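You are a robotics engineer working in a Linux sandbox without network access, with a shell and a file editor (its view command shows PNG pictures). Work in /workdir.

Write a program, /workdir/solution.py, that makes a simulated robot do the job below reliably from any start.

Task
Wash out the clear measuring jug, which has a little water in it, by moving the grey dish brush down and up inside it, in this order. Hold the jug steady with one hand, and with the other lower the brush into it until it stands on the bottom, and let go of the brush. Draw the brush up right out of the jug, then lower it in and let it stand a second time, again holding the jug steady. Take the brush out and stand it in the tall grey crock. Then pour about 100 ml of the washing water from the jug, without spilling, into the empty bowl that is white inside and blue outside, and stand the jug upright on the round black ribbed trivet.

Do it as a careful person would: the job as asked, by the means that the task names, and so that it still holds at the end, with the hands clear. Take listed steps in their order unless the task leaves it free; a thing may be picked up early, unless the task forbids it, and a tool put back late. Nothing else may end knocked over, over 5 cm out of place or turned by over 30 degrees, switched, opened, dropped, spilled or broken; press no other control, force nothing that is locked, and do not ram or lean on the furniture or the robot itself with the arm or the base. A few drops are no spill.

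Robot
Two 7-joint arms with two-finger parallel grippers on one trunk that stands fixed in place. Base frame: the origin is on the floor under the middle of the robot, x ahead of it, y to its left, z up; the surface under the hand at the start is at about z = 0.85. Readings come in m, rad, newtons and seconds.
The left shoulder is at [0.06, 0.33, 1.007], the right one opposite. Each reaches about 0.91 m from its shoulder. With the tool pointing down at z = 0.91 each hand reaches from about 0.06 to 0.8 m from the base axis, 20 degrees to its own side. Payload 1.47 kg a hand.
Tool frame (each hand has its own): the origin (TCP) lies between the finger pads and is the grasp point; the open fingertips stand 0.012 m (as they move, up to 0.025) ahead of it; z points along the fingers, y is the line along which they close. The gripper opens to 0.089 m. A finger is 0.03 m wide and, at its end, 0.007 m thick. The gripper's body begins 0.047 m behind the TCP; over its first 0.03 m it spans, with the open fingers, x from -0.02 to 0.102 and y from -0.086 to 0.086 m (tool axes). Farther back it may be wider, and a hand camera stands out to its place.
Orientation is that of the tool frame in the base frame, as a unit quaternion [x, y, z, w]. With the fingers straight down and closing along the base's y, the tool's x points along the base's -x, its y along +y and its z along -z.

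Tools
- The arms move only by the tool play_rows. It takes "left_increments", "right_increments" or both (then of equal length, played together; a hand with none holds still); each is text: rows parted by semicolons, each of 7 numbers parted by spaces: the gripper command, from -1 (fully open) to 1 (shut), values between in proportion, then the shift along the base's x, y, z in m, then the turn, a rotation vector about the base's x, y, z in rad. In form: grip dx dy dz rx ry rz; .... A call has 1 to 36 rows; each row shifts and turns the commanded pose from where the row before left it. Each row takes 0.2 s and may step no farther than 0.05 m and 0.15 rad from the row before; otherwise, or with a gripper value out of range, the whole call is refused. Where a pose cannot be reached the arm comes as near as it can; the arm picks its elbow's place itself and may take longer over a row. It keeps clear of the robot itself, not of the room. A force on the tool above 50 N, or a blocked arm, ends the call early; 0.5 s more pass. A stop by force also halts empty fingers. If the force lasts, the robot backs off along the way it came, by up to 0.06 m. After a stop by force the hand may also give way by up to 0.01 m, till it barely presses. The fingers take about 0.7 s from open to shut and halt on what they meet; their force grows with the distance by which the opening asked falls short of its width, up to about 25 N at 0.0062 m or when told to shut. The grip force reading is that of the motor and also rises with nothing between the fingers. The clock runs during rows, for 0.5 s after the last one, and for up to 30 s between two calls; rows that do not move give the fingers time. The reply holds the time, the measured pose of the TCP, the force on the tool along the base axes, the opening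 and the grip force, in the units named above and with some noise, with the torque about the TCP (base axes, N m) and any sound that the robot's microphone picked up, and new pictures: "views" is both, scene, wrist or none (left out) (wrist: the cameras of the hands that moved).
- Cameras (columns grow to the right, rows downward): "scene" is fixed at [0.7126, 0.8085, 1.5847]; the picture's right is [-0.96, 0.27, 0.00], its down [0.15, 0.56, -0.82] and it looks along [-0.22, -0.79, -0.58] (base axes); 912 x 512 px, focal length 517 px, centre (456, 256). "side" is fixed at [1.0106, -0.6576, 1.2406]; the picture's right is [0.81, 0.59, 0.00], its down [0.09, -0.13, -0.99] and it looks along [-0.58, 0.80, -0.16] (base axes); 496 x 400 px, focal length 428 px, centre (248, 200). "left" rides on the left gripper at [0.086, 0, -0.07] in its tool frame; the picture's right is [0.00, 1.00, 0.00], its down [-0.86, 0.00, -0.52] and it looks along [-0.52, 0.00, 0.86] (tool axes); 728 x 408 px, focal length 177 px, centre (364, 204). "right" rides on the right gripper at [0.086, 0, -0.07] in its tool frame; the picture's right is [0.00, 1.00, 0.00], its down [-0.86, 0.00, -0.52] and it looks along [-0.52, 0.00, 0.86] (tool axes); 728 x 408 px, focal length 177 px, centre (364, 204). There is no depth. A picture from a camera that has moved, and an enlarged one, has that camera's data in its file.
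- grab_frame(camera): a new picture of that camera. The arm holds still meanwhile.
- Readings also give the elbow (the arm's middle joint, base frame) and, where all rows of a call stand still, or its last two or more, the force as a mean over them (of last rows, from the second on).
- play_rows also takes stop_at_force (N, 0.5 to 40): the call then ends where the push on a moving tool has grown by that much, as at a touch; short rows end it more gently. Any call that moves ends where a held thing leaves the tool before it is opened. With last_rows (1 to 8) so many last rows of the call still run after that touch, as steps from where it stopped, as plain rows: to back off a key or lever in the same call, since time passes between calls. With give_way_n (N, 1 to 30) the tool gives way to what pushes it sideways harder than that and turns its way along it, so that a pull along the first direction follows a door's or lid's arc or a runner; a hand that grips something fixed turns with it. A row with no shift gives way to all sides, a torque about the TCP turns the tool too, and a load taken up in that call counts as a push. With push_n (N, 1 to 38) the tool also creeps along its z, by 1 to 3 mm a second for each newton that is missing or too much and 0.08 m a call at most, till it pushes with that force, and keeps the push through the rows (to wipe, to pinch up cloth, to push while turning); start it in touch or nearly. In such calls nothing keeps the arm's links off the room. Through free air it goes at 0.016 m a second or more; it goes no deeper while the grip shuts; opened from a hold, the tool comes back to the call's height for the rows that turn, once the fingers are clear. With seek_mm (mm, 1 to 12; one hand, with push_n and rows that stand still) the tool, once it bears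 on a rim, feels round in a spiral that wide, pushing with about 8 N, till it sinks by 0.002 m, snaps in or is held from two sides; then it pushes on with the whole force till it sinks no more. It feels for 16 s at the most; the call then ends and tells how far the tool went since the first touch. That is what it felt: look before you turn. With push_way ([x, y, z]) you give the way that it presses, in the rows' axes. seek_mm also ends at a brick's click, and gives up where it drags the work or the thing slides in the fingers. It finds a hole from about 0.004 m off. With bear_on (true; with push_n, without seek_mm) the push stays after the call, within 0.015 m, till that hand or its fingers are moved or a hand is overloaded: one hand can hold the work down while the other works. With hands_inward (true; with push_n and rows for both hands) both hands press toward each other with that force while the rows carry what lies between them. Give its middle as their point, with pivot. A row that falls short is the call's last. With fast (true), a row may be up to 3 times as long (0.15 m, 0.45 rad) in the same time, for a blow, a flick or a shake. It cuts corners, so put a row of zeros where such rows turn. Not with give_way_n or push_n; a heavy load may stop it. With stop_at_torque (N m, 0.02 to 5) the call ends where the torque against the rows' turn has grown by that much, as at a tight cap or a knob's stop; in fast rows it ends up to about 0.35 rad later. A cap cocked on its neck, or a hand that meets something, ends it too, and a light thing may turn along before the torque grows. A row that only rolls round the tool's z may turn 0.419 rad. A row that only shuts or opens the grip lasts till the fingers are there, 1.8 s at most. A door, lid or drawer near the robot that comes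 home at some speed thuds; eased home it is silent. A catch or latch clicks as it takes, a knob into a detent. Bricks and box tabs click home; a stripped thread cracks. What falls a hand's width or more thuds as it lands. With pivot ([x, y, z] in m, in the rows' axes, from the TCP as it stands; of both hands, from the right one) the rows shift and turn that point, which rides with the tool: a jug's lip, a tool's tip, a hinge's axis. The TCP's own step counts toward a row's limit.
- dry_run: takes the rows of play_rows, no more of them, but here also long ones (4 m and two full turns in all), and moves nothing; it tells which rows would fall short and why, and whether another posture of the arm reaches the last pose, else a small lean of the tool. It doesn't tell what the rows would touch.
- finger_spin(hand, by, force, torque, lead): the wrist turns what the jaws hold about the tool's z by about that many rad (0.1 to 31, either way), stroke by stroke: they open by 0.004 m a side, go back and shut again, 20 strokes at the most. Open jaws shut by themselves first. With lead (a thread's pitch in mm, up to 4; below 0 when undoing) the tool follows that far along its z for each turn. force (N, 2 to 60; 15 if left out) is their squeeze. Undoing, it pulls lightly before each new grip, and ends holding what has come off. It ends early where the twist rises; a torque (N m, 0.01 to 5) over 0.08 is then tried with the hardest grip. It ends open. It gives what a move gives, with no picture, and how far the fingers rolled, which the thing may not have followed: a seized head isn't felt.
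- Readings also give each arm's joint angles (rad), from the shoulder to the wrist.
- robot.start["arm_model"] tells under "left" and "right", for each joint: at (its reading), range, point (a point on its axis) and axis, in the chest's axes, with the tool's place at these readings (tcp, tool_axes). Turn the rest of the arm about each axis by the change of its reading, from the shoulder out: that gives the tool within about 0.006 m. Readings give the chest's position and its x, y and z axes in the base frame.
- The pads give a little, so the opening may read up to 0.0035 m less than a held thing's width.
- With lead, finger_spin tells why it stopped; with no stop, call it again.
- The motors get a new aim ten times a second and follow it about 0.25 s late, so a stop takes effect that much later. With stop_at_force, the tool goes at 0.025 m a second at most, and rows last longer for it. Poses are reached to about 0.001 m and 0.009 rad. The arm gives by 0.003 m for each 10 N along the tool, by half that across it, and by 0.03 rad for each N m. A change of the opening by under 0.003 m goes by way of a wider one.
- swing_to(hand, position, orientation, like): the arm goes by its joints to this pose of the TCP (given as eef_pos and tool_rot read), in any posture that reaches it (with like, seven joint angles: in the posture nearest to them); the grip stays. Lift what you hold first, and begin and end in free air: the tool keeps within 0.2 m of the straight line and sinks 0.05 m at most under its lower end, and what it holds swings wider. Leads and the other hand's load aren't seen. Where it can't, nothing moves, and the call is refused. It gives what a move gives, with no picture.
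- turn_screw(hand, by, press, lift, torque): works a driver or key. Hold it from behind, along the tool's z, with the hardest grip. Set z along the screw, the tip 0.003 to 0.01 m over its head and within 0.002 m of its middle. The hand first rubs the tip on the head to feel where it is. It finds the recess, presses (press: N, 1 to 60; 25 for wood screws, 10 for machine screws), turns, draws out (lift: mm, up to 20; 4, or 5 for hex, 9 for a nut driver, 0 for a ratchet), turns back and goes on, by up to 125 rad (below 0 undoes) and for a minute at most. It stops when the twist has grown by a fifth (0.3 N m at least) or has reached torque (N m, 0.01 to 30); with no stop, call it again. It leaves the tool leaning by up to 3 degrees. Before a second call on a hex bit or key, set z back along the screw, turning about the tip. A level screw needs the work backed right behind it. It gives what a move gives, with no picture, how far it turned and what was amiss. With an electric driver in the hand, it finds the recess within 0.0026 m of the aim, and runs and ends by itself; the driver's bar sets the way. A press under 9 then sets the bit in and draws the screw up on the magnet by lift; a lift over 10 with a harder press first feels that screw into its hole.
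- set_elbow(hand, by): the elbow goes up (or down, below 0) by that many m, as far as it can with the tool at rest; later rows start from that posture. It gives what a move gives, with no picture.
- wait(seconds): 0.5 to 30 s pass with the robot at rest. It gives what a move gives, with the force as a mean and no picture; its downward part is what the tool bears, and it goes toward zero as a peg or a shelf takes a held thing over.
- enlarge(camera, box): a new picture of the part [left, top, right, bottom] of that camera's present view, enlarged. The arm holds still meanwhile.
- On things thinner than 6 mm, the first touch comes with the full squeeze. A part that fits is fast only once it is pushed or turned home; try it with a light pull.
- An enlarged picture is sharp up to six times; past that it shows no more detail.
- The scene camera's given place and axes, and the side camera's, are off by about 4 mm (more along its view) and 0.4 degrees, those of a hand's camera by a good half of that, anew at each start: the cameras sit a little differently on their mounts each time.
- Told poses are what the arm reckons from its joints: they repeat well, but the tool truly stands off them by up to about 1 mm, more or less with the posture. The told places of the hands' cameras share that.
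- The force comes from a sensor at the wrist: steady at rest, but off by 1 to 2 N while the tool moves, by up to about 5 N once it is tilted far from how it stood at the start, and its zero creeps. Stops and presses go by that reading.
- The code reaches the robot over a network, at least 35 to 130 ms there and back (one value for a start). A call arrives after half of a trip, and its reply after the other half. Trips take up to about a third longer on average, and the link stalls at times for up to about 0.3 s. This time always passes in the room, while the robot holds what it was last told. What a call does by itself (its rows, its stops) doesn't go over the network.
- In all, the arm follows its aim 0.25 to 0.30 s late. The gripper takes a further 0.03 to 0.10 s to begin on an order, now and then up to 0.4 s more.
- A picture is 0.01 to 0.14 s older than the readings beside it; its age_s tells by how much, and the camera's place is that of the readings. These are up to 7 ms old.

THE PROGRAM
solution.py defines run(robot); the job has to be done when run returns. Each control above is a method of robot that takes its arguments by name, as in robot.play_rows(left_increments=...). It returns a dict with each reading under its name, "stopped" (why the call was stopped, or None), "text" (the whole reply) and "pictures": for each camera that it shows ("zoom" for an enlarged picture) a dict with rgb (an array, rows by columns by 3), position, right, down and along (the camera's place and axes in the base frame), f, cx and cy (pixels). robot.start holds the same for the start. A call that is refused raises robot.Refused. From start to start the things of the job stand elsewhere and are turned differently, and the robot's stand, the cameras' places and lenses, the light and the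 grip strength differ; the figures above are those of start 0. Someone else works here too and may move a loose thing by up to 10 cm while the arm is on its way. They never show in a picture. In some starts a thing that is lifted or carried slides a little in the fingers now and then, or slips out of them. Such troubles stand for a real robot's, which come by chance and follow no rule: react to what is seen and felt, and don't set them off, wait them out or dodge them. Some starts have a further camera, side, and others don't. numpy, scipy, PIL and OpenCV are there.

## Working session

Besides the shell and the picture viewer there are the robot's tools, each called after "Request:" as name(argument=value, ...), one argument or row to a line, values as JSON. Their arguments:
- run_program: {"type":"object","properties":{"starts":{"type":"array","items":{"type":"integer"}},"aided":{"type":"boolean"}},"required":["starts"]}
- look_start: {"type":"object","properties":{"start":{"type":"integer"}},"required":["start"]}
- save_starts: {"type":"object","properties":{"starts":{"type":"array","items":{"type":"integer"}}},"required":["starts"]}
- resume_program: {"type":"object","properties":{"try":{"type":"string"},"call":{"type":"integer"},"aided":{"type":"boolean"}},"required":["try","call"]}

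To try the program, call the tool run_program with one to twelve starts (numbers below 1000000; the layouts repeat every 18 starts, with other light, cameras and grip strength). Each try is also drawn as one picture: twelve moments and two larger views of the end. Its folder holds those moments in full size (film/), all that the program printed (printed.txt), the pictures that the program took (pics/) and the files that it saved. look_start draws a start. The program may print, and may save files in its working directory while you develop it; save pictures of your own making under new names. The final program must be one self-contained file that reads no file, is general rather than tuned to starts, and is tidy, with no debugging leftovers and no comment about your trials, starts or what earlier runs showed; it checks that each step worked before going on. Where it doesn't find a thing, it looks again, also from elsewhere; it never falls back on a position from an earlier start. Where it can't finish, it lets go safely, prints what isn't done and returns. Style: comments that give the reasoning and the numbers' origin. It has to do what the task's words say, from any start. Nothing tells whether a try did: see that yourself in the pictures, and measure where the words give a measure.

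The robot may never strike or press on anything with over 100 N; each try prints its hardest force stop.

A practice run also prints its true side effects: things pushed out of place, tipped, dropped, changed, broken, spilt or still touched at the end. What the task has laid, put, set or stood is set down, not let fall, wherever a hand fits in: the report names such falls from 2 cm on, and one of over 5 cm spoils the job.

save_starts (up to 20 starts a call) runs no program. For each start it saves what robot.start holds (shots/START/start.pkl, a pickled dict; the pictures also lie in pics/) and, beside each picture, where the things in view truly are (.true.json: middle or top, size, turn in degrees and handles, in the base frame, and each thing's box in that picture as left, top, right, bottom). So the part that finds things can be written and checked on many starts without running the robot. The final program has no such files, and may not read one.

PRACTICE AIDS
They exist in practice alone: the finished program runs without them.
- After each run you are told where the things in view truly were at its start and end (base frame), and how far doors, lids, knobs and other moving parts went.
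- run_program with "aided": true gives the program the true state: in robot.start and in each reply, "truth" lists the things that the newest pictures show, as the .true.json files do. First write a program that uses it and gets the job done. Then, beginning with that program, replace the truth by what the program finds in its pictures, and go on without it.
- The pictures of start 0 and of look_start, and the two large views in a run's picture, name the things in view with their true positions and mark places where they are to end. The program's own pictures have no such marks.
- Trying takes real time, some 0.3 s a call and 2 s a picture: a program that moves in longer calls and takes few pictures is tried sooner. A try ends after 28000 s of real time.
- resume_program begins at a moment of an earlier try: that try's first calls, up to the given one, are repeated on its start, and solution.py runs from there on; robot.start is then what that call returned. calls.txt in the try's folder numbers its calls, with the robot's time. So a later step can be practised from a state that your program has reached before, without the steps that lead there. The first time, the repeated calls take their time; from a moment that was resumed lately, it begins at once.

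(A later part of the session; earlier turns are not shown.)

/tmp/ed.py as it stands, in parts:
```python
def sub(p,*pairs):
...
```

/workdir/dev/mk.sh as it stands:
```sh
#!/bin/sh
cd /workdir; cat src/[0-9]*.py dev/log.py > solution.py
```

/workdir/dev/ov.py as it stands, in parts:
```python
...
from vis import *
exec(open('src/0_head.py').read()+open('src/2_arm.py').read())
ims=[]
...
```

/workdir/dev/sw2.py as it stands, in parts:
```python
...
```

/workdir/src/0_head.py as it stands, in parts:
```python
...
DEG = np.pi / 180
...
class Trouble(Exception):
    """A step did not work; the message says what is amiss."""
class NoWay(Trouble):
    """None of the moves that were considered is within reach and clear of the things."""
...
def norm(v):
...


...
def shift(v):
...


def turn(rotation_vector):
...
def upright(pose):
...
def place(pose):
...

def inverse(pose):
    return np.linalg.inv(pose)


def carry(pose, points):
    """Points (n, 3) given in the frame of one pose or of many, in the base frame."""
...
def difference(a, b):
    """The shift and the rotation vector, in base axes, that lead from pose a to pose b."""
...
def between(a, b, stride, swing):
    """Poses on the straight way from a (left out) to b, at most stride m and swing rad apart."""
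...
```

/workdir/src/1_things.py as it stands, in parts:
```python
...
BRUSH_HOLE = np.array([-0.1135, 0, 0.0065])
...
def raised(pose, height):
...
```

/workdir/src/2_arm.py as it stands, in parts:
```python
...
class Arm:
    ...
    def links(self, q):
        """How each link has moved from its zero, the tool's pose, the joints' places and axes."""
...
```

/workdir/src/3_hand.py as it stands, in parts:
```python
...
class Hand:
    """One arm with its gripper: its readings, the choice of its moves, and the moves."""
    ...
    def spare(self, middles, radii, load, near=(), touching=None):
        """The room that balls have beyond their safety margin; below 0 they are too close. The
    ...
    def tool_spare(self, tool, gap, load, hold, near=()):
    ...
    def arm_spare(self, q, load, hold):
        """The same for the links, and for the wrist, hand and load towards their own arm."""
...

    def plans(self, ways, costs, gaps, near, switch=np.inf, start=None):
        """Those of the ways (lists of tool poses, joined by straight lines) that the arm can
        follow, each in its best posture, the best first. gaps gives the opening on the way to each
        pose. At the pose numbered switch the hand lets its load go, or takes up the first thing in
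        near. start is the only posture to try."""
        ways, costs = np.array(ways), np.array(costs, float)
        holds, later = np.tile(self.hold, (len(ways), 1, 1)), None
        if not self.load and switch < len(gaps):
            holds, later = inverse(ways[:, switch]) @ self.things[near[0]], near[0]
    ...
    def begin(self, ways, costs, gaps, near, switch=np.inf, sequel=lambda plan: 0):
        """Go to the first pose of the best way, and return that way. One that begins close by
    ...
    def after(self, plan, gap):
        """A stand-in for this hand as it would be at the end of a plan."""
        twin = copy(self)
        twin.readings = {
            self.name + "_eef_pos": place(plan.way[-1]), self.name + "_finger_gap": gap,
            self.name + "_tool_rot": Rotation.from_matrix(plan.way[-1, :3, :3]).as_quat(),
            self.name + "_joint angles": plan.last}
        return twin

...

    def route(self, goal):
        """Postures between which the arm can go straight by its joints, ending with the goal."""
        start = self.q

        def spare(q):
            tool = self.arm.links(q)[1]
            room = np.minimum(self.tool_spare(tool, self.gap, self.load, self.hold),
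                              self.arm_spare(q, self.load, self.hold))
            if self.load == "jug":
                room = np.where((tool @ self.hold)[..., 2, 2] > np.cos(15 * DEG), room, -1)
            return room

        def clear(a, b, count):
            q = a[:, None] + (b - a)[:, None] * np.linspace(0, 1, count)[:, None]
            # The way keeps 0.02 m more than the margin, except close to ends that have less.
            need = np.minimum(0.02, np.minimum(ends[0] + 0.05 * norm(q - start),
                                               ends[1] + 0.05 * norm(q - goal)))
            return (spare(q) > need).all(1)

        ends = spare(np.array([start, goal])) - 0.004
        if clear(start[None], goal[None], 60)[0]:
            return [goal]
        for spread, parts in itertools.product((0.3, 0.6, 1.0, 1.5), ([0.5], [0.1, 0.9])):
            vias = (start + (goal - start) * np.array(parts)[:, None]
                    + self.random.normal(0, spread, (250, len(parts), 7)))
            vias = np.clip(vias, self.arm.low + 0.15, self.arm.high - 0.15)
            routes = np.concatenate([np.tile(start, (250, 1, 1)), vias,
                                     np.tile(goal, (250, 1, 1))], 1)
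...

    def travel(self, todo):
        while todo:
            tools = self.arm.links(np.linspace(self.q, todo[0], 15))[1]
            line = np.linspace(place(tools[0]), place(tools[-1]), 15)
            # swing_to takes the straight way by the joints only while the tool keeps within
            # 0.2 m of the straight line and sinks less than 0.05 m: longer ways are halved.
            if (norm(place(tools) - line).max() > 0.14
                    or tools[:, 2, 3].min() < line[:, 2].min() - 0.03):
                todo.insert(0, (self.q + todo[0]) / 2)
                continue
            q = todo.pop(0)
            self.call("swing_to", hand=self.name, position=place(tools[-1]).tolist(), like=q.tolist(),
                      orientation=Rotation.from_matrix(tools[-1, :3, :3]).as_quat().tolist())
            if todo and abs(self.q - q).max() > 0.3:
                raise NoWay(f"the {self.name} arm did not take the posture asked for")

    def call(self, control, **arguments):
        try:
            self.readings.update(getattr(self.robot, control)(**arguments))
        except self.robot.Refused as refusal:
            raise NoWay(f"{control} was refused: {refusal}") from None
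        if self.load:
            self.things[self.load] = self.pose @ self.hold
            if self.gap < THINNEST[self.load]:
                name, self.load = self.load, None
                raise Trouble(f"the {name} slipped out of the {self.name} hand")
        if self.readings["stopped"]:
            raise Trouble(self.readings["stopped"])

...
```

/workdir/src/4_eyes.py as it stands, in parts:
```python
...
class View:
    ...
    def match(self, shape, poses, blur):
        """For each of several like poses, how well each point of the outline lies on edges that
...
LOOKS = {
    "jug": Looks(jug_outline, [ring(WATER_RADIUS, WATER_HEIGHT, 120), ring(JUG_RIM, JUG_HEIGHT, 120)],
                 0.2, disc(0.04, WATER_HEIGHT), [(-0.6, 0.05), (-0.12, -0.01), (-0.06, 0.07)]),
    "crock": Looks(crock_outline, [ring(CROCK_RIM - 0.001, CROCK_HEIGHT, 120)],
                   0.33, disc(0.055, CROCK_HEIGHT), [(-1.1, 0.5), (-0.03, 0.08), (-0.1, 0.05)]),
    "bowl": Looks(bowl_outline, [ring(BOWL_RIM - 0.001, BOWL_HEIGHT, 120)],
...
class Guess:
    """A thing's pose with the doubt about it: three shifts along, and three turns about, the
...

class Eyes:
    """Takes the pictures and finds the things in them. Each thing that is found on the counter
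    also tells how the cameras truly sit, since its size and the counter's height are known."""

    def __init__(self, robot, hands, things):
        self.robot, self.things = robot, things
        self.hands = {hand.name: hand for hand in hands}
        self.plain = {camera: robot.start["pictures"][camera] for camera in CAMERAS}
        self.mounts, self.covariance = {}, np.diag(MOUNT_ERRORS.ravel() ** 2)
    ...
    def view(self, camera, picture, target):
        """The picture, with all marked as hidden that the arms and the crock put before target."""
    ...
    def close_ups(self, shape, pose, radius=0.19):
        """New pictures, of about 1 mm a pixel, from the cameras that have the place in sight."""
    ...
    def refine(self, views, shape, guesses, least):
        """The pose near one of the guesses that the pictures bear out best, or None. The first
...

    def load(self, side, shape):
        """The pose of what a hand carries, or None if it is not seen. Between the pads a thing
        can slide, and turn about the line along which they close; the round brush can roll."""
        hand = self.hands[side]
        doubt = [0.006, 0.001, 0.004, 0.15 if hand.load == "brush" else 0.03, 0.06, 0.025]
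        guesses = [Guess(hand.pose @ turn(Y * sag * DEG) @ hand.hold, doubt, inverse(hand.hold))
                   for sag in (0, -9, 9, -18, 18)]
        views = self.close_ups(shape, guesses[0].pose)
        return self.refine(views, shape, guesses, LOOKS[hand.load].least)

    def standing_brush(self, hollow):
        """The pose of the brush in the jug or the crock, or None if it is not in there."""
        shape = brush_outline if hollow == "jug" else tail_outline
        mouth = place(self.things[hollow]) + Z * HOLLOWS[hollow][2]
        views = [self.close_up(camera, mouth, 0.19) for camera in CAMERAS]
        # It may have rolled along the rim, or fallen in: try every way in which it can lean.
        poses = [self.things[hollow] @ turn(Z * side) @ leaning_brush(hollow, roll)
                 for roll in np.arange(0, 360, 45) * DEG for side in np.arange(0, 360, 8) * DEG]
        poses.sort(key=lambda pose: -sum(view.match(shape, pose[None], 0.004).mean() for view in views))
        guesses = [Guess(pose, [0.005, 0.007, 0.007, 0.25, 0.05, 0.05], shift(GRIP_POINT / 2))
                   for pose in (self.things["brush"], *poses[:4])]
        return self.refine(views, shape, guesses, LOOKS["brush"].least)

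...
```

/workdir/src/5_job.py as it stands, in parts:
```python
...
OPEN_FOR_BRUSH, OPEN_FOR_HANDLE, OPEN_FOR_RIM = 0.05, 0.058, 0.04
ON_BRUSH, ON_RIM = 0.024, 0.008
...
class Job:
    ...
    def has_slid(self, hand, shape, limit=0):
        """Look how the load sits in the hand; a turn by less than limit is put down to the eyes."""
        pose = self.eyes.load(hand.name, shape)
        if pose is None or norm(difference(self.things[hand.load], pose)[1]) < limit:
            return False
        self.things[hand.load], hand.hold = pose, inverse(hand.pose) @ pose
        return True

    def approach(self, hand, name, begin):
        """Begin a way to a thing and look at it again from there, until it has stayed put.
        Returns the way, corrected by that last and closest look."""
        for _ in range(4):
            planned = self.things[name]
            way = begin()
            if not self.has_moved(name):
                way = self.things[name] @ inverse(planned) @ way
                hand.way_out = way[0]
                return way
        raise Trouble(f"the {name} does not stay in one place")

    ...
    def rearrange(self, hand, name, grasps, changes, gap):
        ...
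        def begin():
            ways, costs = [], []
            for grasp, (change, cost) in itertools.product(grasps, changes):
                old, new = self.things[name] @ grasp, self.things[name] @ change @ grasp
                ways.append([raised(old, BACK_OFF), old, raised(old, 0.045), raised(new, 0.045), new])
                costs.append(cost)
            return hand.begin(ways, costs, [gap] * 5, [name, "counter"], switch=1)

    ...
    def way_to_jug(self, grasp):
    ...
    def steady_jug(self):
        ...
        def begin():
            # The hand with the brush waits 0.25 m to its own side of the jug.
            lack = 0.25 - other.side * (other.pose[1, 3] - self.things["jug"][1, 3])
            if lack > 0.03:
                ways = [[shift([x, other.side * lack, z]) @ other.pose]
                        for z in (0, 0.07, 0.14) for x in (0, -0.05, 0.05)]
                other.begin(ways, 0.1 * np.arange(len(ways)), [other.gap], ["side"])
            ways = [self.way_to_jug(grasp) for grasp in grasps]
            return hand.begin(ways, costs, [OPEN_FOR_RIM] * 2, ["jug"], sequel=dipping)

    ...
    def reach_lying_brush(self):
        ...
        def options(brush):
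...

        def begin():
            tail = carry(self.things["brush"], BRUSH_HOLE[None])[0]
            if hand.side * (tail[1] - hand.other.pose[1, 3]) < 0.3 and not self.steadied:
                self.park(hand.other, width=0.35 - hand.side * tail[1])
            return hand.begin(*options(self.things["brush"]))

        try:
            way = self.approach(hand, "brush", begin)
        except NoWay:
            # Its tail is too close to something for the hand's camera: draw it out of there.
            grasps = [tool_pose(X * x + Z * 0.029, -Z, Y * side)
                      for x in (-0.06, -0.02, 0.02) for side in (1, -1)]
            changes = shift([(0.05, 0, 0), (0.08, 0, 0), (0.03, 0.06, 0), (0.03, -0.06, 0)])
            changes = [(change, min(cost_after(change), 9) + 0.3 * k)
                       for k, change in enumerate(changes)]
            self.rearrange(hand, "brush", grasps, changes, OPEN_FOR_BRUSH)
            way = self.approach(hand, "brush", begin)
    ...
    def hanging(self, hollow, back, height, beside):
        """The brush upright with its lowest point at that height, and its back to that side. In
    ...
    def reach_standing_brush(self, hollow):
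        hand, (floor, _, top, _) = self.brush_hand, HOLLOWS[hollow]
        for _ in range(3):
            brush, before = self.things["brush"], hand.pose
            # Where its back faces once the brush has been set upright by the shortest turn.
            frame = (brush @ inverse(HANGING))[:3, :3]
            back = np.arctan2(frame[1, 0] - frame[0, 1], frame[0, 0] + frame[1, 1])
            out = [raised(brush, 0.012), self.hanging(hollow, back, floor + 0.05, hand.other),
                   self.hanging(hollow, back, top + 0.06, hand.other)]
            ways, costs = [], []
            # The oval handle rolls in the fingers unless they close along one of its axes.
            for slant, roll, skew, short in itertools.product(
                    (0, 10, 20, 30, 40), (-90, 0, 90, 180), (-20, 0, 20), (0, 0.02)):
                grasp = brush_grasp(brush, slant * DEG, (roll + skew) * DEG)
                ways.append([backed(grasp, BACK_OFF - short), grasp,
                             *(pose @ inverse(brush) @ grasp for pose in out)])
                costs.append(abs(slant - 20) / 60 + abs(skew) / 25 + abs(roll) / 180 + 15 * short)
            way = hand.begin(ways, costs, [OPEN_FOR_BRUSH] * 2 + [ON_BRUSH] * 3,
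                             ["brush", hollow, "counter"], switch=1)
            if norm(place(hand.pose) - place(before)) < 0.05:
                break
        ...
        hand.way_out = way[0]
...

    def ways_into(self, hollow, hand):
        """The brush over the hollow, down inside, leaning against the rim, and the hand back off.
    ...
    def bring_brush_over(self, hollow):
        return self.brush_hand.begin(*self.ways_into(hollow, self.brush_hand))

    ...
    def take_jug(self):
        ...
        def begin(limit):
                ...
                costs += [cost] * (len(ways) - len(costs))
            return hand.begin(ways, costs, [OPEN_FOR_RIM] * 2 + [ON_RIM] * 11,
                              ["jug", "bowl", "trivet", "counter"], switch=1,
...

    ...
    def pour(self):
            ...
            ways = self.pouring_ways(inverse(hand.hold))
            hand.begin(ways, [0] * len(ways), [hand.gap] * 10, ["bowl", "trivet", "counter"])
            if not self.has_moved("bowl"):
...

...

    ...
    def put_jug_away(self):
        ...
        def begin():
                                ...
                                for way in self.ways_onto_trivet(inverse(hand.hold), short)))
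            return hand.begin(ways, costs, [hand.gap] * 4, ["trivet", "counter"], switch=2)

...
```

```bash
cd /workdir; cat dev/p1.py dev/pw.py dev/rp.py dev/fake.py dev/lib.py
```

```text
# offline check of the planning: fake robot, true places.  p1.py A B [jitter]
import lib, traceback
from lib import *
from fake import Fake
class FakeEyes(Eyes):
    def survey(s,names):
        for n in names: s.things[n]=s.robot.T[n]
    def seen(s,tag,shape,pose):
        target=carry(pose,shape(Z)[:,:3]).mean(0); v=[s.view(c,p,target).sight(shape,pose) for c,p in s.plain.items()]
        f=[x.name for x in traceback.extract_stack() if x.name not in('seen','near_last_place','close_in','check_brush','locate','has_moved','approach','load','check_load','standing_brush','find_brush','close_in_on_jug')][-1]
        if max(v)<float(os.environ.get('SEE',0.45)): LOG.append(f'<{tag}@{f[:7]} '+','.join('%d'%(x*10) for x in v)+'>')
    def locate(s,n): s.seen(n,LOOKS[n].shape,s.things[n])
    def near_last_place(s,n): s.seen('soft'+n,LOOKS[n].shape,s.things[n]); return s.things[n]
    def load(s,side,shape): h=s.hands[side]; s.seen('load',shape,h.pose@h.hold); return h.pose@h.hold
    def standing_brush(s,h): s.seen('in'+h,brush_outline if h=='jug' else tail_outline,s.things['brush']); return s.things['brush']
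    def water_in_bowl(s):
        c=[]; P=s.things['bowl']; wall=circle(.051,.026,90)
        for cam,p in s.plain.items():
            v=s.view(cam,p,place(P)+Z*.06); rays=carry(inverse(P),v.eye[None])-wall; at=wall+rays*(BOWL_HEIGHT-wall[:,2:])/rays[:,2:]
            c.append(int(((norm(at[:,:2])<BOWL_RIM-.008)&v.shown(carry(P,wall))).sum()*(v.sight(bowl_outline,P)>IN_SIGHT)))
        if sum(c)<45: LOG.append(f'<water {c}>')
        return 100
    def jug_on_trivet(s): s.seen('ontrivet',drained_jug_outline,s.things['jug']); return True
lib.Eyes=FakeEyes
def td(s,depth): s.move((raised(s.pose,-depth+(0.025 if s.load=='brush' else 0.012)),CREEPING)); return True
Hand.touch_down=td
import os, collections
WHY=os.environ.get('WHY')
def why(s,ways,costs,gaps,near,switch=99,**kw):
    loads=[s.load if k<=switch else None if s.load else near[0] for k in range(len(gaps))]
    C=collections.Counter()
    for wi,w in enumerate(ways):
        hold=s.hold if s.load or switch>50 else inverse(w[switch])@s.things[near[0]]
        path=[(0,w[0])]+[(k,p) for k in range(1,len(w)) for p in between(w[k-1],w[k],.03,.12)]; bad=None
        for k,p in path:
            if s.tool_spare(p,gaps[k],loads[k],hold,near)<=0:
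                b=np.c_[tool_balls(p,gaps[k],loads[k],hold)]; tch=np.r_[IS_FINGER,np.ones(len(b)-len(IS_FINGER),bool)]
                g={n:(np.where(tch,9,v-b[:,3]) if n in near else v-b[:,3]-.012) for n,v in s.clearances(b[:,:3],loads[k],near).items()}
                n=min(g,key=lambda n:g[n].min()); bad=(k,n,int(g[n].argmin())); break
        if not bad:
            q,u=s.arm.solve(s.guesses(60),w[0]); q=q[u]; bad='ok' if len(q) else 'noik'
            for k,p in path:
                if not len(q): break
                ch=s.arm.step(q,p)[0]; r,e=s.arm.step(q+ch,p); q=q+ch+r
                ok=np.array([s.arm_spare(q,loads[k],hold)>0,s.arm.slack(q)>.04,e<.03,norm(ch)<.6])
                if not ok.all(0).any():
                    j=int(ok[:,0].argmin()); bad=(k,['arm','slack','err','sing'][j])
                    if j==0:
                        g={n:(v-LINK_BALLS[5:,4]-.022) for n,v in s.clearances(s.arm.link_balls(q[0])[0][5:],loads[k],()).items()}; n=min(g,key=lambda n:g[n].min()); bad+=(n,int(g[n].argmin())+5) if g[n].min()<0 else('self',)
                    if j==1: bad+=(int(np.minimum(q[0]-s.arm.low,s.arm.high-q[0]).argmin())+1,)
                q=q[ok.all(0)]
        C[(wi//18,bad) if len(ways)>200 else bad]+=1
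    if len(ways)>200:
        for g in range(len(ways)//18): print(g,[(k[1],v) for k,v in C.most_common() if k[0]==g][:7])
    else: print(C.most_common(24))
bg=Hand.begin; pl=Hand.plans; LOG=[]; ALL=[]
def plans(s,*a,**k): r=pl(s,*a,**k); ALL.extend(r); return r
def begin(s,ways,*a,**k):
    t=time.process_time(); f=[x.name for x in traceback.extract_stack() if x.name not in('begin','<lambda>','approach','close_in_on_jug')][-1]; LOG.append(f[:8]+':'); ALL.clear(); t0=s.robot.t
    try: w=bg(s,ways,*a,**k)
    except Trouble:
        if WHY: why(s,ways,*a,**k)
        raise
    if WHY==f: why(s,ways,*a,**k)
    i=[k for k,x in enumerate(ways) if np.allclose(x,w)][0]; c=[p.cost for p in ALL if len(p.way)>=len(w) and np.allclose(p.way[-len(w):],w)][-1]
    LOG[-1]+=f"{i//18 if f=='take_jug' else i//24 if 'bring' in f else i}/{c:.1f}"+(f"({time.process_time()-t:.0f}s)" if time.process_time()-t>2.5 else '')+(f"[{s.robot.t-t0:.0f}]" if s.robot.t-t0>8 else '')
    if c<2 and f not in('steady_jug','take_jug','rearrange') and '[' not in LOG[-1]: LOG.pop()
    return w
Hand.begin=begin; Hand.plans=plans
jit=float(sys.argv[3]) if len(sys.argv)>3 else 0
for n in range(int(sys.argv[1]),int(sys.argv[2])):
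    d=load_start(n%36); f=Fake(vars(lib),d); T=true_poses(d['truth']); rng=np.random.default_rng(n); LOG.clear(); t=time.process_time()
    for k in('crock','bowl','trivet'): T[k]=standing(place(T[k]))
    def foot(k,p): return np.c_[carry(p,LOAD_BALLS['brush'][:,:3]*[1,1,0]),LOAD_BALLS['brush'][:,3]] if k=='brush' else np.array([[*carry(p,X[None]*o)[0],r] for o,r,h in COLUMNS[k]])
    if jit:
      for k in T:
        for _ in range(50):
            p=shift(heading(np.array(rng.uniform(0,7)))*rng.uniform(0,jit))@T[k]@turn(Z*rng.uniform(-4,4)*(k in('jug','brush'))); a=foot(k,p)
            if a[:,0].min()>0.2 and all((distances(a[:,:3],foot(m,T[m])[:,:3])-a[:,3:]-foot(m,T[m])[:,3]).min()>0.035 for m in T if m!=k): T[k]=p; break
    if WHY: print({k:np.round(place(p)[:2],2).tolist() for k,p in T.items()})
    f.T=T; f.closed=lambda h: .0245 if h=='right' else .008 if f.gap[h]<.01 or abs(f.gap[h]-.04)<.003 else .022
    try: run(f); r='ok'
    except Trouble as e: r='FAIL '+str(e)
    print(n,'yaw %.0f %.0f'%(bearing(T['jug'][:3,0])/DEG,bearing(T['brush'][:3,0])/DEG),r,'t=%.0f cpu=%.0f'%(f.t,time.process_time()-t),*LOG,flush=True)
# pw.py RUN LOOK 'job.step(...)' : replay the planner (fake robot) from the state after a recorded look, with reasons
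import sys,os; A=sys.argv[1:]; sys.argv=['x','0','0']
exec(open('/workdir/dev/p1.py').read())
D=pickle.load(open(glob.glob(f'/workdir/runs/*{A[0]}')[-1]+'/rec.pkl','rb')); r=D['rec'][int(A[1])]
d=dict(r['readings'],pictures=D['plain']); f=Fake(vars(lib),d); f.gap={h:d[h+'_finger_gap'] for h in f.gap}; job=Job(f); job.things.update(r['after']); f.T=dict(r['after'])
if r['name']=='standing_brush': job.things['brush']=r['out']
for h in job.hands: h.load,h.hold=r['loads'][h.name]; h.command=1-2*h.gap/FULL_GAP
try: exec(A[2])
except Trouble as t: print('TROUBLE',t)
print(*LOG)
# replay recorded looks: rp.py RUN [indices to draw] ; without indices prints errors for all
from lib import *
import lib
def crop(v,items,c,r,size=420):
    sc=size/(2*r/v.pixel_size(c)); o=v.pixels(c); M=np.array([[sc,0,size/2-sc*o[0]],[0,sc,size/2-sc*o[1]]])
    im=cv2.warpAffine((v.rgb[:,:,::-1]*(0.7+0.3*v.open[...,None])).astype('u1'),M,(size,size),flags=cv2.INTER_CUBIC)
    for shape,pose,col in items:
        for q in v.pixels(carry(pose,v.outline(shape,pose)[:,:3])): cv2.circle(im,tuple(np.clip(np.round(M@np.r_[q,1]),-9999,9999).astype(int).tolist()),1,col,-1)
    return im
class Run:
    def __init__(s,name):
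        s.dir=glob.glob(f'/workdir/runs/*{name}')[-1]; s.D=pickle.load(open(s.dir+'/rec.pkl','rb')); s.rec=s.D['rec']; s.cal=pickle.load(open(s.dir+'/cal.pkl','rb')) if glob.glob(s.dir+'/cal.pkl') else {}
    def eyes(s,i):
        r=s.rec[i]; d=dict(r['readings'],pictures=s.D['plain']); e=eyes_of(d); e.things.update(r['things']); e.mounts=dict(r['mounts']); vars(e).update(r['state']); vars(e).update(s.cal.get(i,{})); e.mounts=dict(e.mounts); e.V=[]; e.last=None
        for k,(l,h) in r['loads'].items(): e.hands[k].load,e.hands[k].hold=l,h
        pics=[(c,{**p,'rgb':cv2.imdecode(p['rgb'],1)}) for c,p in r['pics']]; used=[]
        def cu(camera,target,radius):
            k=[j for j,(c,p) in enumerate(pics) if c==camera]; k=[j for j in k if j not in used] or k
            if k: used.append(k[0]); v=e.view(camera,pics[k[0]][1],target); e.V.append(v)
            else: v=e.view(camera,e.plain[camera],target); v.open[:]=0
            return v
        e.close_up=cu; return e,r
    def call(s,i):
        r=s.rec[i]
        if r['name']=='check': r['name']='load'; r['args']=['right' if 'brush' in r['args'][0] else 'left',r['args'][0]]
        if r['name']=='water_in_bowl' and '008' in s.dir: r['things']['bowl']=true_poses(s.rec[0]['truth'])['bowl']
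        e,r=s.eyes(i); t0=time.time(); a=[vars(lib)[x] if isinstance(x,str) and x.endswith('outline') else Guess(x['pose'],x['doubt'],x['pivot']) if isinstance(x,dict) else x for x in r['args']]
        try: out=getattr(e,r['name'])(*a)
        except Trouble as t: out=None; print('TROUBLE',t)
        n={'locate':a[0] if a else 0,'near_last_place':a[0] if a else 0,'survey':'jug','standing_brush':'brush','water_in_bowl':'bowl','jug_on_trivet':'jug'}.get(r['name']) or [k for k in LOOKS if k in str(r['args'][1])][0]
        r['dt']=time.time()-t0; s.cal[i+1]=dict(mounts=dict(e.mounts),covariance=e.covariance)
        pose=out if np.ndim(out)==2 else e.things.get(n); return e,r,n,pose,out
def err(r,n,pose):
    t=[t for t in r['truth'] if n in t['name']]
    if not t or pose is None: return ''
    t=t[0]; c={'jug':[.0145,0,.0725],'brush':[0,0,.0195],'crock':[0,0,.08],'bowl':[0,0,.034],'trivet':[0,0,.018]}[n]
    o=str(np.round((carry(pose,np.array([c]))[0]-t.get('centre',t.get('top')))*1000).astype(int))
    if n in('jug','brush'): o+=' yaw %.0f/%.0f tilt %.1f/%s'%(bearing(pose[:3,0])/DEG,t['yaw'],np.arccos(min(1,pose[2,2]))/DEG,t.get('tilt'))
    return o
if __name__=='__main__':
    R=Run(sys.argv[1]); I=[int(x) for x in sys.argv[2:]]; ims=[]; import os
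    for i in I or [i for i,r in enumerate(R.rec) if not (isinstance(r["out"],str) and r["args"]==["trivet"])]:
        e,r,n,pose,out=R.call(i)
        print(i,r['name'][:6],n,'%.1fs'%r['dt'],'%.2f x%.0f %d/%d'%(e.last[0],e.last[1],len(e.last[2]),len(e.V)) if isinstance(e.last,tuple) else e.last,'' if np.ndim(out)==2 or r['name']=='locate' else out,err(r,n,pose),'| before '+err(r,n,r['things'].get(n)) if r['name'] not in('locate','water_in_bowl') else '',flush=True)
        if I: ims+=[crop(v,[] if os.environ.get('RAW') else [(LOOKS[n].shape,pose,(0,0,255))],carry(pose,LOOKS[n].shape(Z)[:,:3]).mean(0),float(os.environ.get('R',.15))) for v in e.V]
    if not I: pickle.dump(R.cal,open(R.dir+'/cal.pkl','wb'))
    if ims:
        ims+=[ims[0]*0]*(-len(ims)%3); cv2.imwrite('../view/z.png',np.vstack([np.hstack(ims[k:k+3]) for k in range(0,len(ims),3)]))
# kinematic stand-in for the robot, for checking plans offline
import pickle, numpy as np
from scipy.spatial.transform import Rotation
class Fake:
    class Refused(Exception): pass
    def __init__(s, ns, start):
        s.ns = ns; s.start = start; s.arms = {h: ns['Arm'](start['arm_model'][h], np.array(start['chest position'])) for h in ('left', 'right')}
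        s.q = {h: np.array(start[h + '_joint angles']) for h in s.arms}; s.gap = {h: 0.089 for h in s.arms}; s.t = 0; s.calls = 0
        s.closed = lambda h: 0.022 if h == 'left' else 0.0245
    def reply(s):
        s.calls += 1
        o = dict(stopped=None, text='', clock=s.t)
        for h, a in s.arms.items():
            T = a.links(s.q[h])[1]
            o.update({h + '_eef_pos': T[:3, 3].tolist(), h + '_tool_rot': Rotation.from_matrix(T[:3, :3]).as_quat().tolist(), h + '_joint angles': s.q[h].tolist(), h + '_finger_gap': s.gap[h], h + '_finger_force': 20, h + '_wrist_force': [0, 0, 0], h + '_mean force': [0, 0, 0], h + '_wrist_torque': [0, 0, 0]})
        return o
    def play_rows(s, **kw):
        for h, a in s.arms.items():
            if h + '_increments' not in kw: continue
            T = a.links(s.q[h])[1]; rows = kw[h + '_increments'].split(';'); assert len(rows) <= 36
            for r in rows:
                r = np.array(r.split(), float); assert np.linalg.norm(r[1:4]) <= 0.05 and np.linalg.norm(r[4:]) <= 0.15 and abs(r[0]) <= 1
                p = T[:3, 3] + r[1:4]; T = s.ns['turn'](r[4:]) @ T; T[:3, 3] = p
                for i in range(3): s.q[h] = np.clip(s.q[h] + a.step(s.q[h], T)[0], a.low - 0.02, a.high)
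                s.gap[h] = (1 - r[0]) / 2 * 0.089 if r[0] < 0.99 else s.closed(h); s.t += 0.2
        s.t += 0.6
        return s.reply()
    def swing_to(s, hand, position, orientation, like):
        s.t += 0.8 + np.abs(np.array(like) - s.q[hand]).max() * 1.3; s.q[hand] = np.array(like); return s.reply()
    def wait(s, seconds): s.t += seconds + 0.6; return s.reply()
    def grab_frame(s, camera): return dict(pictures={camera: {}}, truth=s.start.get('truth'))
    def enlarge(s, camera, box): return dict(pictures={'zoom': {}})
def load_start(n):
    import json, glob
    d = pickle.load(open(f'/workdir/shots/{n}/start.pkl', 'rb')); T = {}
    for f in glob.glob(f'/workdir/shots/{n}/pics/*.true.json'):
        for t in json.load(open(f))['things']: T[t['name']] = t
    d['truth'] = list(T.values()); return d
if __name__ == '__main__':
    import sys, os
    ns = {}; exec(open('/workdir/solution.py').read(), ns); os.chdir('/tmp')
    for n in sys.argv[1:]:
        f = Fake(ns, load_start(int(n))); ns['run'](f); print('time', f.t, f.calls)
import sys,time,glob; sys.path.insert(0,'/workdir/dev')
from fake import load_start
from vis import tile
for f in sorted(glob.glob('/workdir/src/[0-9]*.py'))+['/workdir/dev/aid.py']: exec(compile(open(f).read(),f,'exec'))
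class Stub:
    def __init__(s,d): s.start=d
def eyes_of(d):
    things={}; H=[Hand(None,h,d,things) for h in('left','right')]; H[0].other,H[1].other=H[::-1]
    return Eyes(Stub(d),H,things)
def draw(v,items,scale=1):
    im=cv2.resize((v.rgb[:,:,::-1]*(0.6+0.4*v.open[...,None])).astype('u1'),None,fx=scale,fy=scale,interpolation=cv2.INTER_CUBIC)
    for shape,pose,col in items:
        for q in v.pixels(carry(pose,v.outline(shape,pose)[:,:3])): cv2.circle(im,tuple(np.clip((q+.5)*scale,-9999,9999).astype(int).tolist()),1,col,-1)
    return im
```

```bash
cd /workdir/dev; export OMP_NUM_THREADS=1; python3 sw2.py '01[35]'; cat aid.py | head -30; grep -c swing ../runs/015_start*/log.txt
```

```text
321 refused [('015_start71', 29, ''), ('015_start70', 28, ''), ('015_start70', 29, ''), ('015_start70', 30, ''), ('015_start78', 22, '')]
0.209 2.07 013_start68 [-0.54, 0.94, 1.76, 2.03, -0.09, -0.27, -0.84] [-0.32, -0.76, -0.06, -0.18, 2.07, 0.79, -1.38]
0.171 2.57 013_start68 [-0.19, 0.14, 0.42, 1.92, -0.39, -0.4, 0.59] [-1.48, -0.38, 1.5, -0.26, 2.57, 0.58, -2.26]
0.157 0.63 013_start64 [-1.8, -1.12, 0.46, 1.68, 0.64, 2.42, 2.07] [0.63, 0.26, 0.04, 0.07, -0.21, -0.3, 0.49]
0.139 0.56 015_start86 [-1.72, -1.09, 0.47, 1.69, 0.62, 2.38, 2.13] [0.56, 0.23, 0.02, 0.06, -0.19, -0.25, 0.42]
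0.124 0.5 013_start65 [-1.67, -1.06, 0.48, 1.7, 0.61, 2.35, 2.18] [0.5, 0.21, 0.01, 0.05, -0.18, -0.22, 0.38]
0.116 0.47 015_start70 [-1.63, -1.05, 0.49, 1.7, 0.6, 2.33, 2.21] [0.47, 0.19, 0.0, 0.05, -0.16, -0.2, 0.35]
0.116 0.47 013_start68 [-1.64, -1.05, 0.49, 1.7, 0.6, 2.34, 2.2] [0.47, 0.2, 0.01, 0.05, -0.17, -0.2, 0.36]
0.116 0.47 013_start62 [-1.64, -1.05, 0.49, 1.7, 0.6, 2.34, 2.2] [0.47, 0.2, 0.01, 0.05, -0.17, -0.2, 0.35]
0.113 0.46 013_start69 [-1.62, -1.04, 0.49, 1.71, 0.59, 2.33, 2.22] [0.46, 0.19, 0.01, 0.05, -0.16, -0.2, 0.34]
0.112 0.44 013_start65 [1.37, -1.14, -0.42, 1.71, -0.61, 2.44, -2.44] [-0.44, 0.17, -0.05, 0.06, 0.12, -0.21, -0.36]
off>.3: 18 off>.12: 29
import pickle, time
np.set_printoptions(precision=3, suppress=True, linewidth=200)
def true_poses(truth):
    out = {}
    for t in truth:
        n = [k for k in ('jug', 'brush', 'crock', 'bowl', 'trivet') if k in t['name']]
        if not n: continue
        n = n[0]; c = np.array(t.get('centre', t.get('top'))); yaw = t['yaw'] * DEG
        if n == 'jug': c = c - 0.0145 * heading(np.array(yaw))
        out[n] = standing(c, yaw)
    return out
def extra(o):
    return [l for l in o['text'].split('\n') if not l.startswith(('left_', 'right_', 'chest', 'clock', 'left joints allow', 'right joints allow'))]
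CAMP = np.array([0.086, 0, -0.07]); CAMR = np.array([[0, 1, 0], [-0.856, 0, -0.517], [-0.517, 0, 0.856]]).T
class Rig:
    def __init__(s, robot):
        s.r = robot; s.readings = dict(robot.start); s.things = true_poses(robot.start['truth']); s.pics = {}
        s.L = Hand(robot, 'left', s.readings, s.things); s.R = Hand(robot, 'right', s.readings, s.things)
        s.L.other, s.R.other = s.R, s.L
        s.cams = robot.start['pictures']
    def zoom(s, tag, c, P, rad):
        if c in ('left', 'right'):
            T = (s.L if c == 'left' else s.R).pose; A = T[:3, :3] @ CAMR
            p = dict(position=carry(T, CAMP[None])[0], right=A[:, 0], down=A[:, 1], along=A[:, 2], f=177.1, cx=364, cy=204)
        else: p = s.cams[c]
        d = P - p['position']; z = d @ p['along']; u = p['cx'] + p['f'] * (d @ p['right']) / z; v = p['cy'] + p['f'] * (d @ p['down']) / z; r = rad * p['f'] / z
        box = np.clip([u - r, v - r, u + r, v + r], 0, [2 * p['cx'], 2 * p['cy']] * 2).astype(int).tolist()
        try: s.pics[tag] = s.r.enlarge(camera=c, box=box)['pictures']['zoom']
        except s.r.Refused as e: print('refused', e); return
        s.stamp(tag)
../runs/015_start3/log.txt:24
../runs/015_start54/log.txt:30
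../runs/015_start65/log.txt:22
../runs/015_start68/log.txt:28
../runs/015_start70/log.txt:27
../runs/015_start71/log.txt:29
../runs/015_start74/log.txt:22
../runs/015_start78/log.txt:23
../runs/015_start79/log.txt:28
../runs/015_start84/log.txt:28
../runs/015_start86/log.txt:28
../runs/015_start88/log.txt:30
```

```bash
cd /workdir/dev; export OMP_NUM_THREADS=1; cp -r ../src /tmp/src_015; python3 - <<'EOF'
from ed import sub
sub('src/3_hand.py',
('    def route(self, goal):','        def clear(a, b, count):'),
'''    def route(self, goal):
        """Postures between which the arm can go straight by its joints, ending with the goal."""
        start = self.q

''',
'return (spare(q) > need).all(1)','return (self.posture_spare(q) > need).all(1)',
'ends = spare(np.array([start, goal])) - 0.004','ends = self.posture_spare(np.array([start, goal])) - 0.004',
'''    def plans(self, ways, costs, gaps, near, switch=np.inf, start=None):''',
'''    def posture_spare(self, q):
        """The same for the whole arm with what it holds. The jug also has to stay upright."""
        tool = self.arm.links(q)[1]
        room = np.minimum(self.tool_spare(tool, self.gap, self.load, self.hold),
                          self.arm_spare(q, self.load, self.hold))
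        if self.load == "jug":
            room = np.where((tool @ self.hold)[..., 2, 2] > np.cos(15 * DEG), room, -1)
        return room

    def plans(self, ways, costs, gaps, near, switch=np.inf, start=None):''',
('    def travel(self, todo):','    def call(self'),
'''    def travel(self, route):
        """swing_to does not see the room, and may stray 0.2 m from a long way. So the route is
        gone through in swings of at most 0.13 m and 0.6 rad, which leave it nothing to choose."""
        q = self.q
        for goal in route:
            track = place(self.arm.links(np.linspace(self.q, goal, 15))[1])
            size = max(norm(np.diff(track, axis=0)).sum() / 0.13, abs(goal - self.q).max() / 0.6)
            for swings in range(int(size) + 1, 0, -1):
                planned, actual = self.posture_spare(np.linspace([q, self.q], goal, 30)).min(0)
                if actual < min(planned - 0.005, 0) or abs(self.q - q).max() > 0.7:
                    raise NoWay(f"the {self.name} arm did not take the posture asked for")
                q = self.q + (goal - self.q) / swings
                tool = self.arm.links(q)[1]
                self.call("swing_to", hand=self.name, position=place(tool).tolist(),
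                          orientation=quaternion(tool).tolist(), like=q.tolist())

''',
'Rotation.from_matrix(plan.way[-1, :3, :3]).as_quat()','quaternion(plan.way[-1])')
sub('src/0_head.py','''def inverse(pose):''','''def quaternion(pose):
    return Rotation.from_matrix(pose[:3, :3]).as_quat()


def inverse(pose):''')
sub('src/4_eyes.py',
'''class Eyes:''','''def likeliest(views, shape, poses):
    """The four of many rough poses that match best, on edges that are blurred by 4 mm."""
    scores = [sum(view.match(shape, pose[None], 0.004).mean() for view in views) for pose in poses]
    return [poses[k] for k in np.argsort(scores)[:-5:-1]]


class Eyes:''',
('    def load(self, side, shape):','    def standing_brush'),
'''    def load(self, side, shape):
        """The pose of what a hand carries. Between the pads a thing can slide, and turn about
        the line along which they close; the round brush can roll as well."""
        hand = self.hands[side]
        expected = hand.pose @ hand.hold
        views = self.close_ups(shape, expected)
        poses = hand.pose @ turn(np.outer(np.arange(-90, 91, 4) * DEG, Y)) @ hand.hold
        doubt = [0.006, 0.001, 0.004, 0.15 if hand.load == "brush" else 0.03, 0.06, 0.025]
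        guesses = [Guess(pose, doubt, inverse(hand.hold))
                   for pose in (expected, *likeliest(views, shape, poses))]
        pose = self.refine(views, shape, guesses, LOOKS[hand.load].least)
        if pose is None:
            raise Trouble(f"the {hand.load} is not to be seen in the {side} hand")
        return pose

''',
'''        poses.sort(key=lambda pose: -sum(view.match(shape, pose[None], 0.004).mean() for view in views))
''','',
'*poses[:4])]','*likeliest(views, shape, poses))]')
sub('src/5_job.py',
'if pose is None or norm(difference(self.things[hand.load], pose)[1]) < limit:','if norm(difference(self.things[hand.load], pose)[1]) < limit:',
'''    def approach(self, hand, name, begin):''',
'''    def begin(self, hand, ways, *details, **options):
        """Begin one of the ways (see Hand.begin). The other hand, unless it steadies the jug,
        first makes room: it waits 0.3 m to its own side of where they start."""
        other = hand.other
        lack = 0.3 - other.side * (other.pose[1, 3] - np.mean([way[0][1, 3] for way in ways]))
        if lack > 0.03 and not self.steadied:
            aside = [[shift([x, other.side * lack, z]) @ other.pose]
                     for z in (0, 0.07, 0.14) for x in (0, -0.05, 0.05)]
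            other.begin(aside, 0.1 * np.arange(len(aside)), [other.gap], ["side"])
        return hand.begin(ways, *details, **options)

    def approach(self, hand, name, begin):''',
'return hand.begin(ways, costs, [gap] * 5, [name, "counter"], switch=1)','return self.begin(hand, ways, costs, [gap] * 5, [name, "counter"], switch=1)',
('            # The hand with the brush waits 0.25 m','            ways = [self.way_to_jug(grasp) for grasp in grasps]'),'',
'return hand.begin(ways, costs, [OPEN_FOR_RIM] * 2, ["jug"], sequel=dipping)','return self.begin(hand, ways, costs, [OPEN_FOR_RIM] * 2, ["jug"], sequel=dipping)',
('            tail = carry(self.things["brush"], BRUSH_HOLE','        try:\n            way = self.approach(hand, "brush"'),
'''            return self.begin(hand, *options(self.things["brush"]))

''',
('            out = [raised(brush, 0.012)','            ways, costs = [], []\n            # The oval'),
'''            out = [self.hanging(hollow, back, z, hand.other) for z in (floor + 0.05, top + 0.06)]
            out.insert(0, between(raised(brush, 0.008), out[0], 1, 0.15)[0])
''',
'''            way = hand.begin(ways, costs, [OPEN_FOR_BRUSH] * 2 + [ON_BRUSH] * 3,
''','''            way = self.begin(hand, ways, costs, [OPEN_FOR_BRUSH] * 2 + [ON_BRUSH] * 3,
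''',
'return self.brush_hand.begin(*self.ways_into(hollow, self.brush_hand))','return self.begin(self.brush_hand, *self.ways_into(hollow, self.brush_hand))',
'return hand.begin(ways, costs, [OPEN_FOR_RIM] * 2 + [ON_RIM] * 11,','return self.begin(hand, ways, costs, [OPEN_FOR_RIM] * 2 + [ON_RIM] * 11,',
'hand.begin(ways, [0] * len(ways), [hand.gap] * 10, ["bowl", "trivet", "counter"])','self.begin(hand, ways, [0] * len(ways), [hand.gap] * 10, ["bowl", "trivet", "counter"])',
'return hand.begin(ways, costs, [hand.gap] * 4, ["trivet", "counter"], switch=2)','return self.begin(hand, ways, costs, [hand.gap] * 4, ["trivet", "counter"], switch=2)')
EOF
(python3 p1.py 0 9 > /tmp/a.txt 2>&1 &  python3 p1.py 9 18 > /tmp/b.txt 2>&1; wait); cut -c1-330 /tmp/a.txt /tmp/b.txt; python3 rp.py 015_start65 13; python3 pw.py 015_start79 12 'job.brush_seen_in="jug"; job.steadied=True; job.take_brush()'
```

```text
Done: the bowl holds about 100 ml.
0 yaw 22 95 ok t=154 cpu=6 reach_ly:0/0.9[10] steady_j:32/1.7 bring_br:2/2.9[14] bring_br:2/2.5 bring_br:2/2.4 bring_br:2/2.4 park:0/0.6[9] take_jug:9/0.9
Done: the bowl holds about 100 ml.
1 yaw 82 -96 ok t=152 cpu=6 reach_ly:1/2.5 steady_j:0/0.4 steady_j:2/1.6 park:0/0.5[8] take_jug:2/0.8
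Done: the bowl holds about 100 ml.
2 yaw 179 -111 ok t=159 cpu=6 reach_ly: rearrang:9/1.8 steady_j:0/0.1 steady_j:7/1.2 bring_br:0/0.7[9] take_jug:8/1.1
Done: the bowl holds about 100 ml.
3 yaw 89 -77 ok t=150 cpu=5 steady_j:0/0.2 steady_j:2/1.6 bring_br:0/1.2[8] park:0/0.5[9] take_jug:2/0.9
Done: the bowl holds about 100 ml.
4 yaw -165 155 ok t=141 cpu=6 steady_j:7/1.4 take_jug:6/1.0
Done: the bowl holds about 100 ml.
5 yaw 90 -65 ok t=151 cpu=6 steady_j:0/0.4 steady_j:2/1.6 bring_br:0/1.2[9] park:0/0.5[9] take_jug:2/0.9
Done: the bowl holds about 100 ml.
6 yaw -8 82 ok t=148 cpu=6 reach_ly:0/0.8[11] steady_j:36/1.7 bring_br:2/2.9 bring_br:2/2.5 bring_br:2/2.4 bring_br:2/2.4 take_jug:9/1.7 put_jug_:11/2.3 park:0/0.5[9]
Done: the bowl holds about 100 ml.
7 yaw -44 92 ok t=157 cpu=6 reach_ly:0/1.3[10] steady_j:39/1.8 bring_br:1/3.0[9] bring_br:1/2.5 bring_br:1/2.4 bring_br:1/2.4 take_jug:9/1.0
Done: the bowl holds about 100 ml.
8 yaw 173 -94 ok t=147 cpu=6 steady_j:0/0.3 steady_j:7/1.3 bring_br:2/2.0[9] park:0/0.5[9] take_jug:6/1.0
Done: the bowl holds about 100 ml.
9 yaw 101 -78 ok t=143 cpu=6 steady_j:0/0.2 steady_j:2/1.6 take_jug:2/0.8
Done: the bowl holds about 100 ml.
10 yaw 174 112 ok t=141 cpu=6 reach_ly:0/0.8[9] steady_j:7/1.2 take_jug:0/0.1 take_jug:8/0.9
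Done: the bowl holds about 100 ml.
11 yaw -146 -177 ok t=156 cpu=5 steady_j:7/1.2 bring_br:0/0.7[9] park:0/0.5[9] take_jug:2/1.4
Done: the bowl holds about 100 ml.
12 yaw -15 -80 ok t=162 cpu=6 steady_j:0/0.4 steady_j:36/1.7 bring_br:2/2.9 bring_br:2/2.6 bring_br:2/2.4 bring_br:2/2.4 take_jug: rearrang:159/1.9 take_jug:5/2.5 put_jug_:29/2.3
Done: the bowl holds about 100 ml.
13 yaw 90 3 ok t=153 cpu=6 steady_j:6/0.9 steady_j:2/1.6 bring_br:0/1.2[11] take_jug:0/1.1
Done: the bowl holds about 100 ml.
14 yaw -114 118 ok t=150 cpu=7 reach_ly:2/1.8[10] steady_j:16/1.7 bring_br:2/3.2[11] bring_br:2/2.8 reach_st:8/2.2 bring_br:2/3.0 bring_br:2/3.0 reach_st:8/2.1 take_jug:6/1.1
Done: the bowl holds about 100 ml.
15 yaw 88 -59 ok t=150 cpu=7 steady_j:3/0.5 steady_j:2/1.6 bring_br:0/1.1[9] park:0/0.5[9] take_jug:2/1.0
Done: the bowl holds about 100 ml.
16 yaw 2 78 ok t=165 cpu=4 reach_ly:0/1.1[12] steady_j:0/0.3 steady_j:28/1.8 bring_br:2/2.8[9] bring_br:2/2.4 bring_br:2/2.4 bring_br:2/2.4 park:0/0.6[11] take_jug:5/1.9 <water [0, 0, 37]>
Done: the bowl holds about 100 ml.
17 yaw -22 -85 ok t=168 cpu=7 steady_j:0/0.3 steady_j:36/1.7 bring_br:2/2.9[13] bring_br:2/2.5 bring_br:2/2.4 bring_br:2/2.4 park:0/0.6[8] take_jug: rearrang:263/2.0 take_jug:1/1.1
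13 load brush 1.3s 0.42 x4 2/3  [ 4 -1  0] yaw -57/-55 tilt 141.3/144 | before [-30  49 -22] yaw -73/-55 tilt 93.0/144
reach_st:62/2.5
```

```bash
cd /workdir; sh dev/mk.sh; python3 -c "import ast;ast.parse(open('solution.py').read())"
```

```text
(no output)
```

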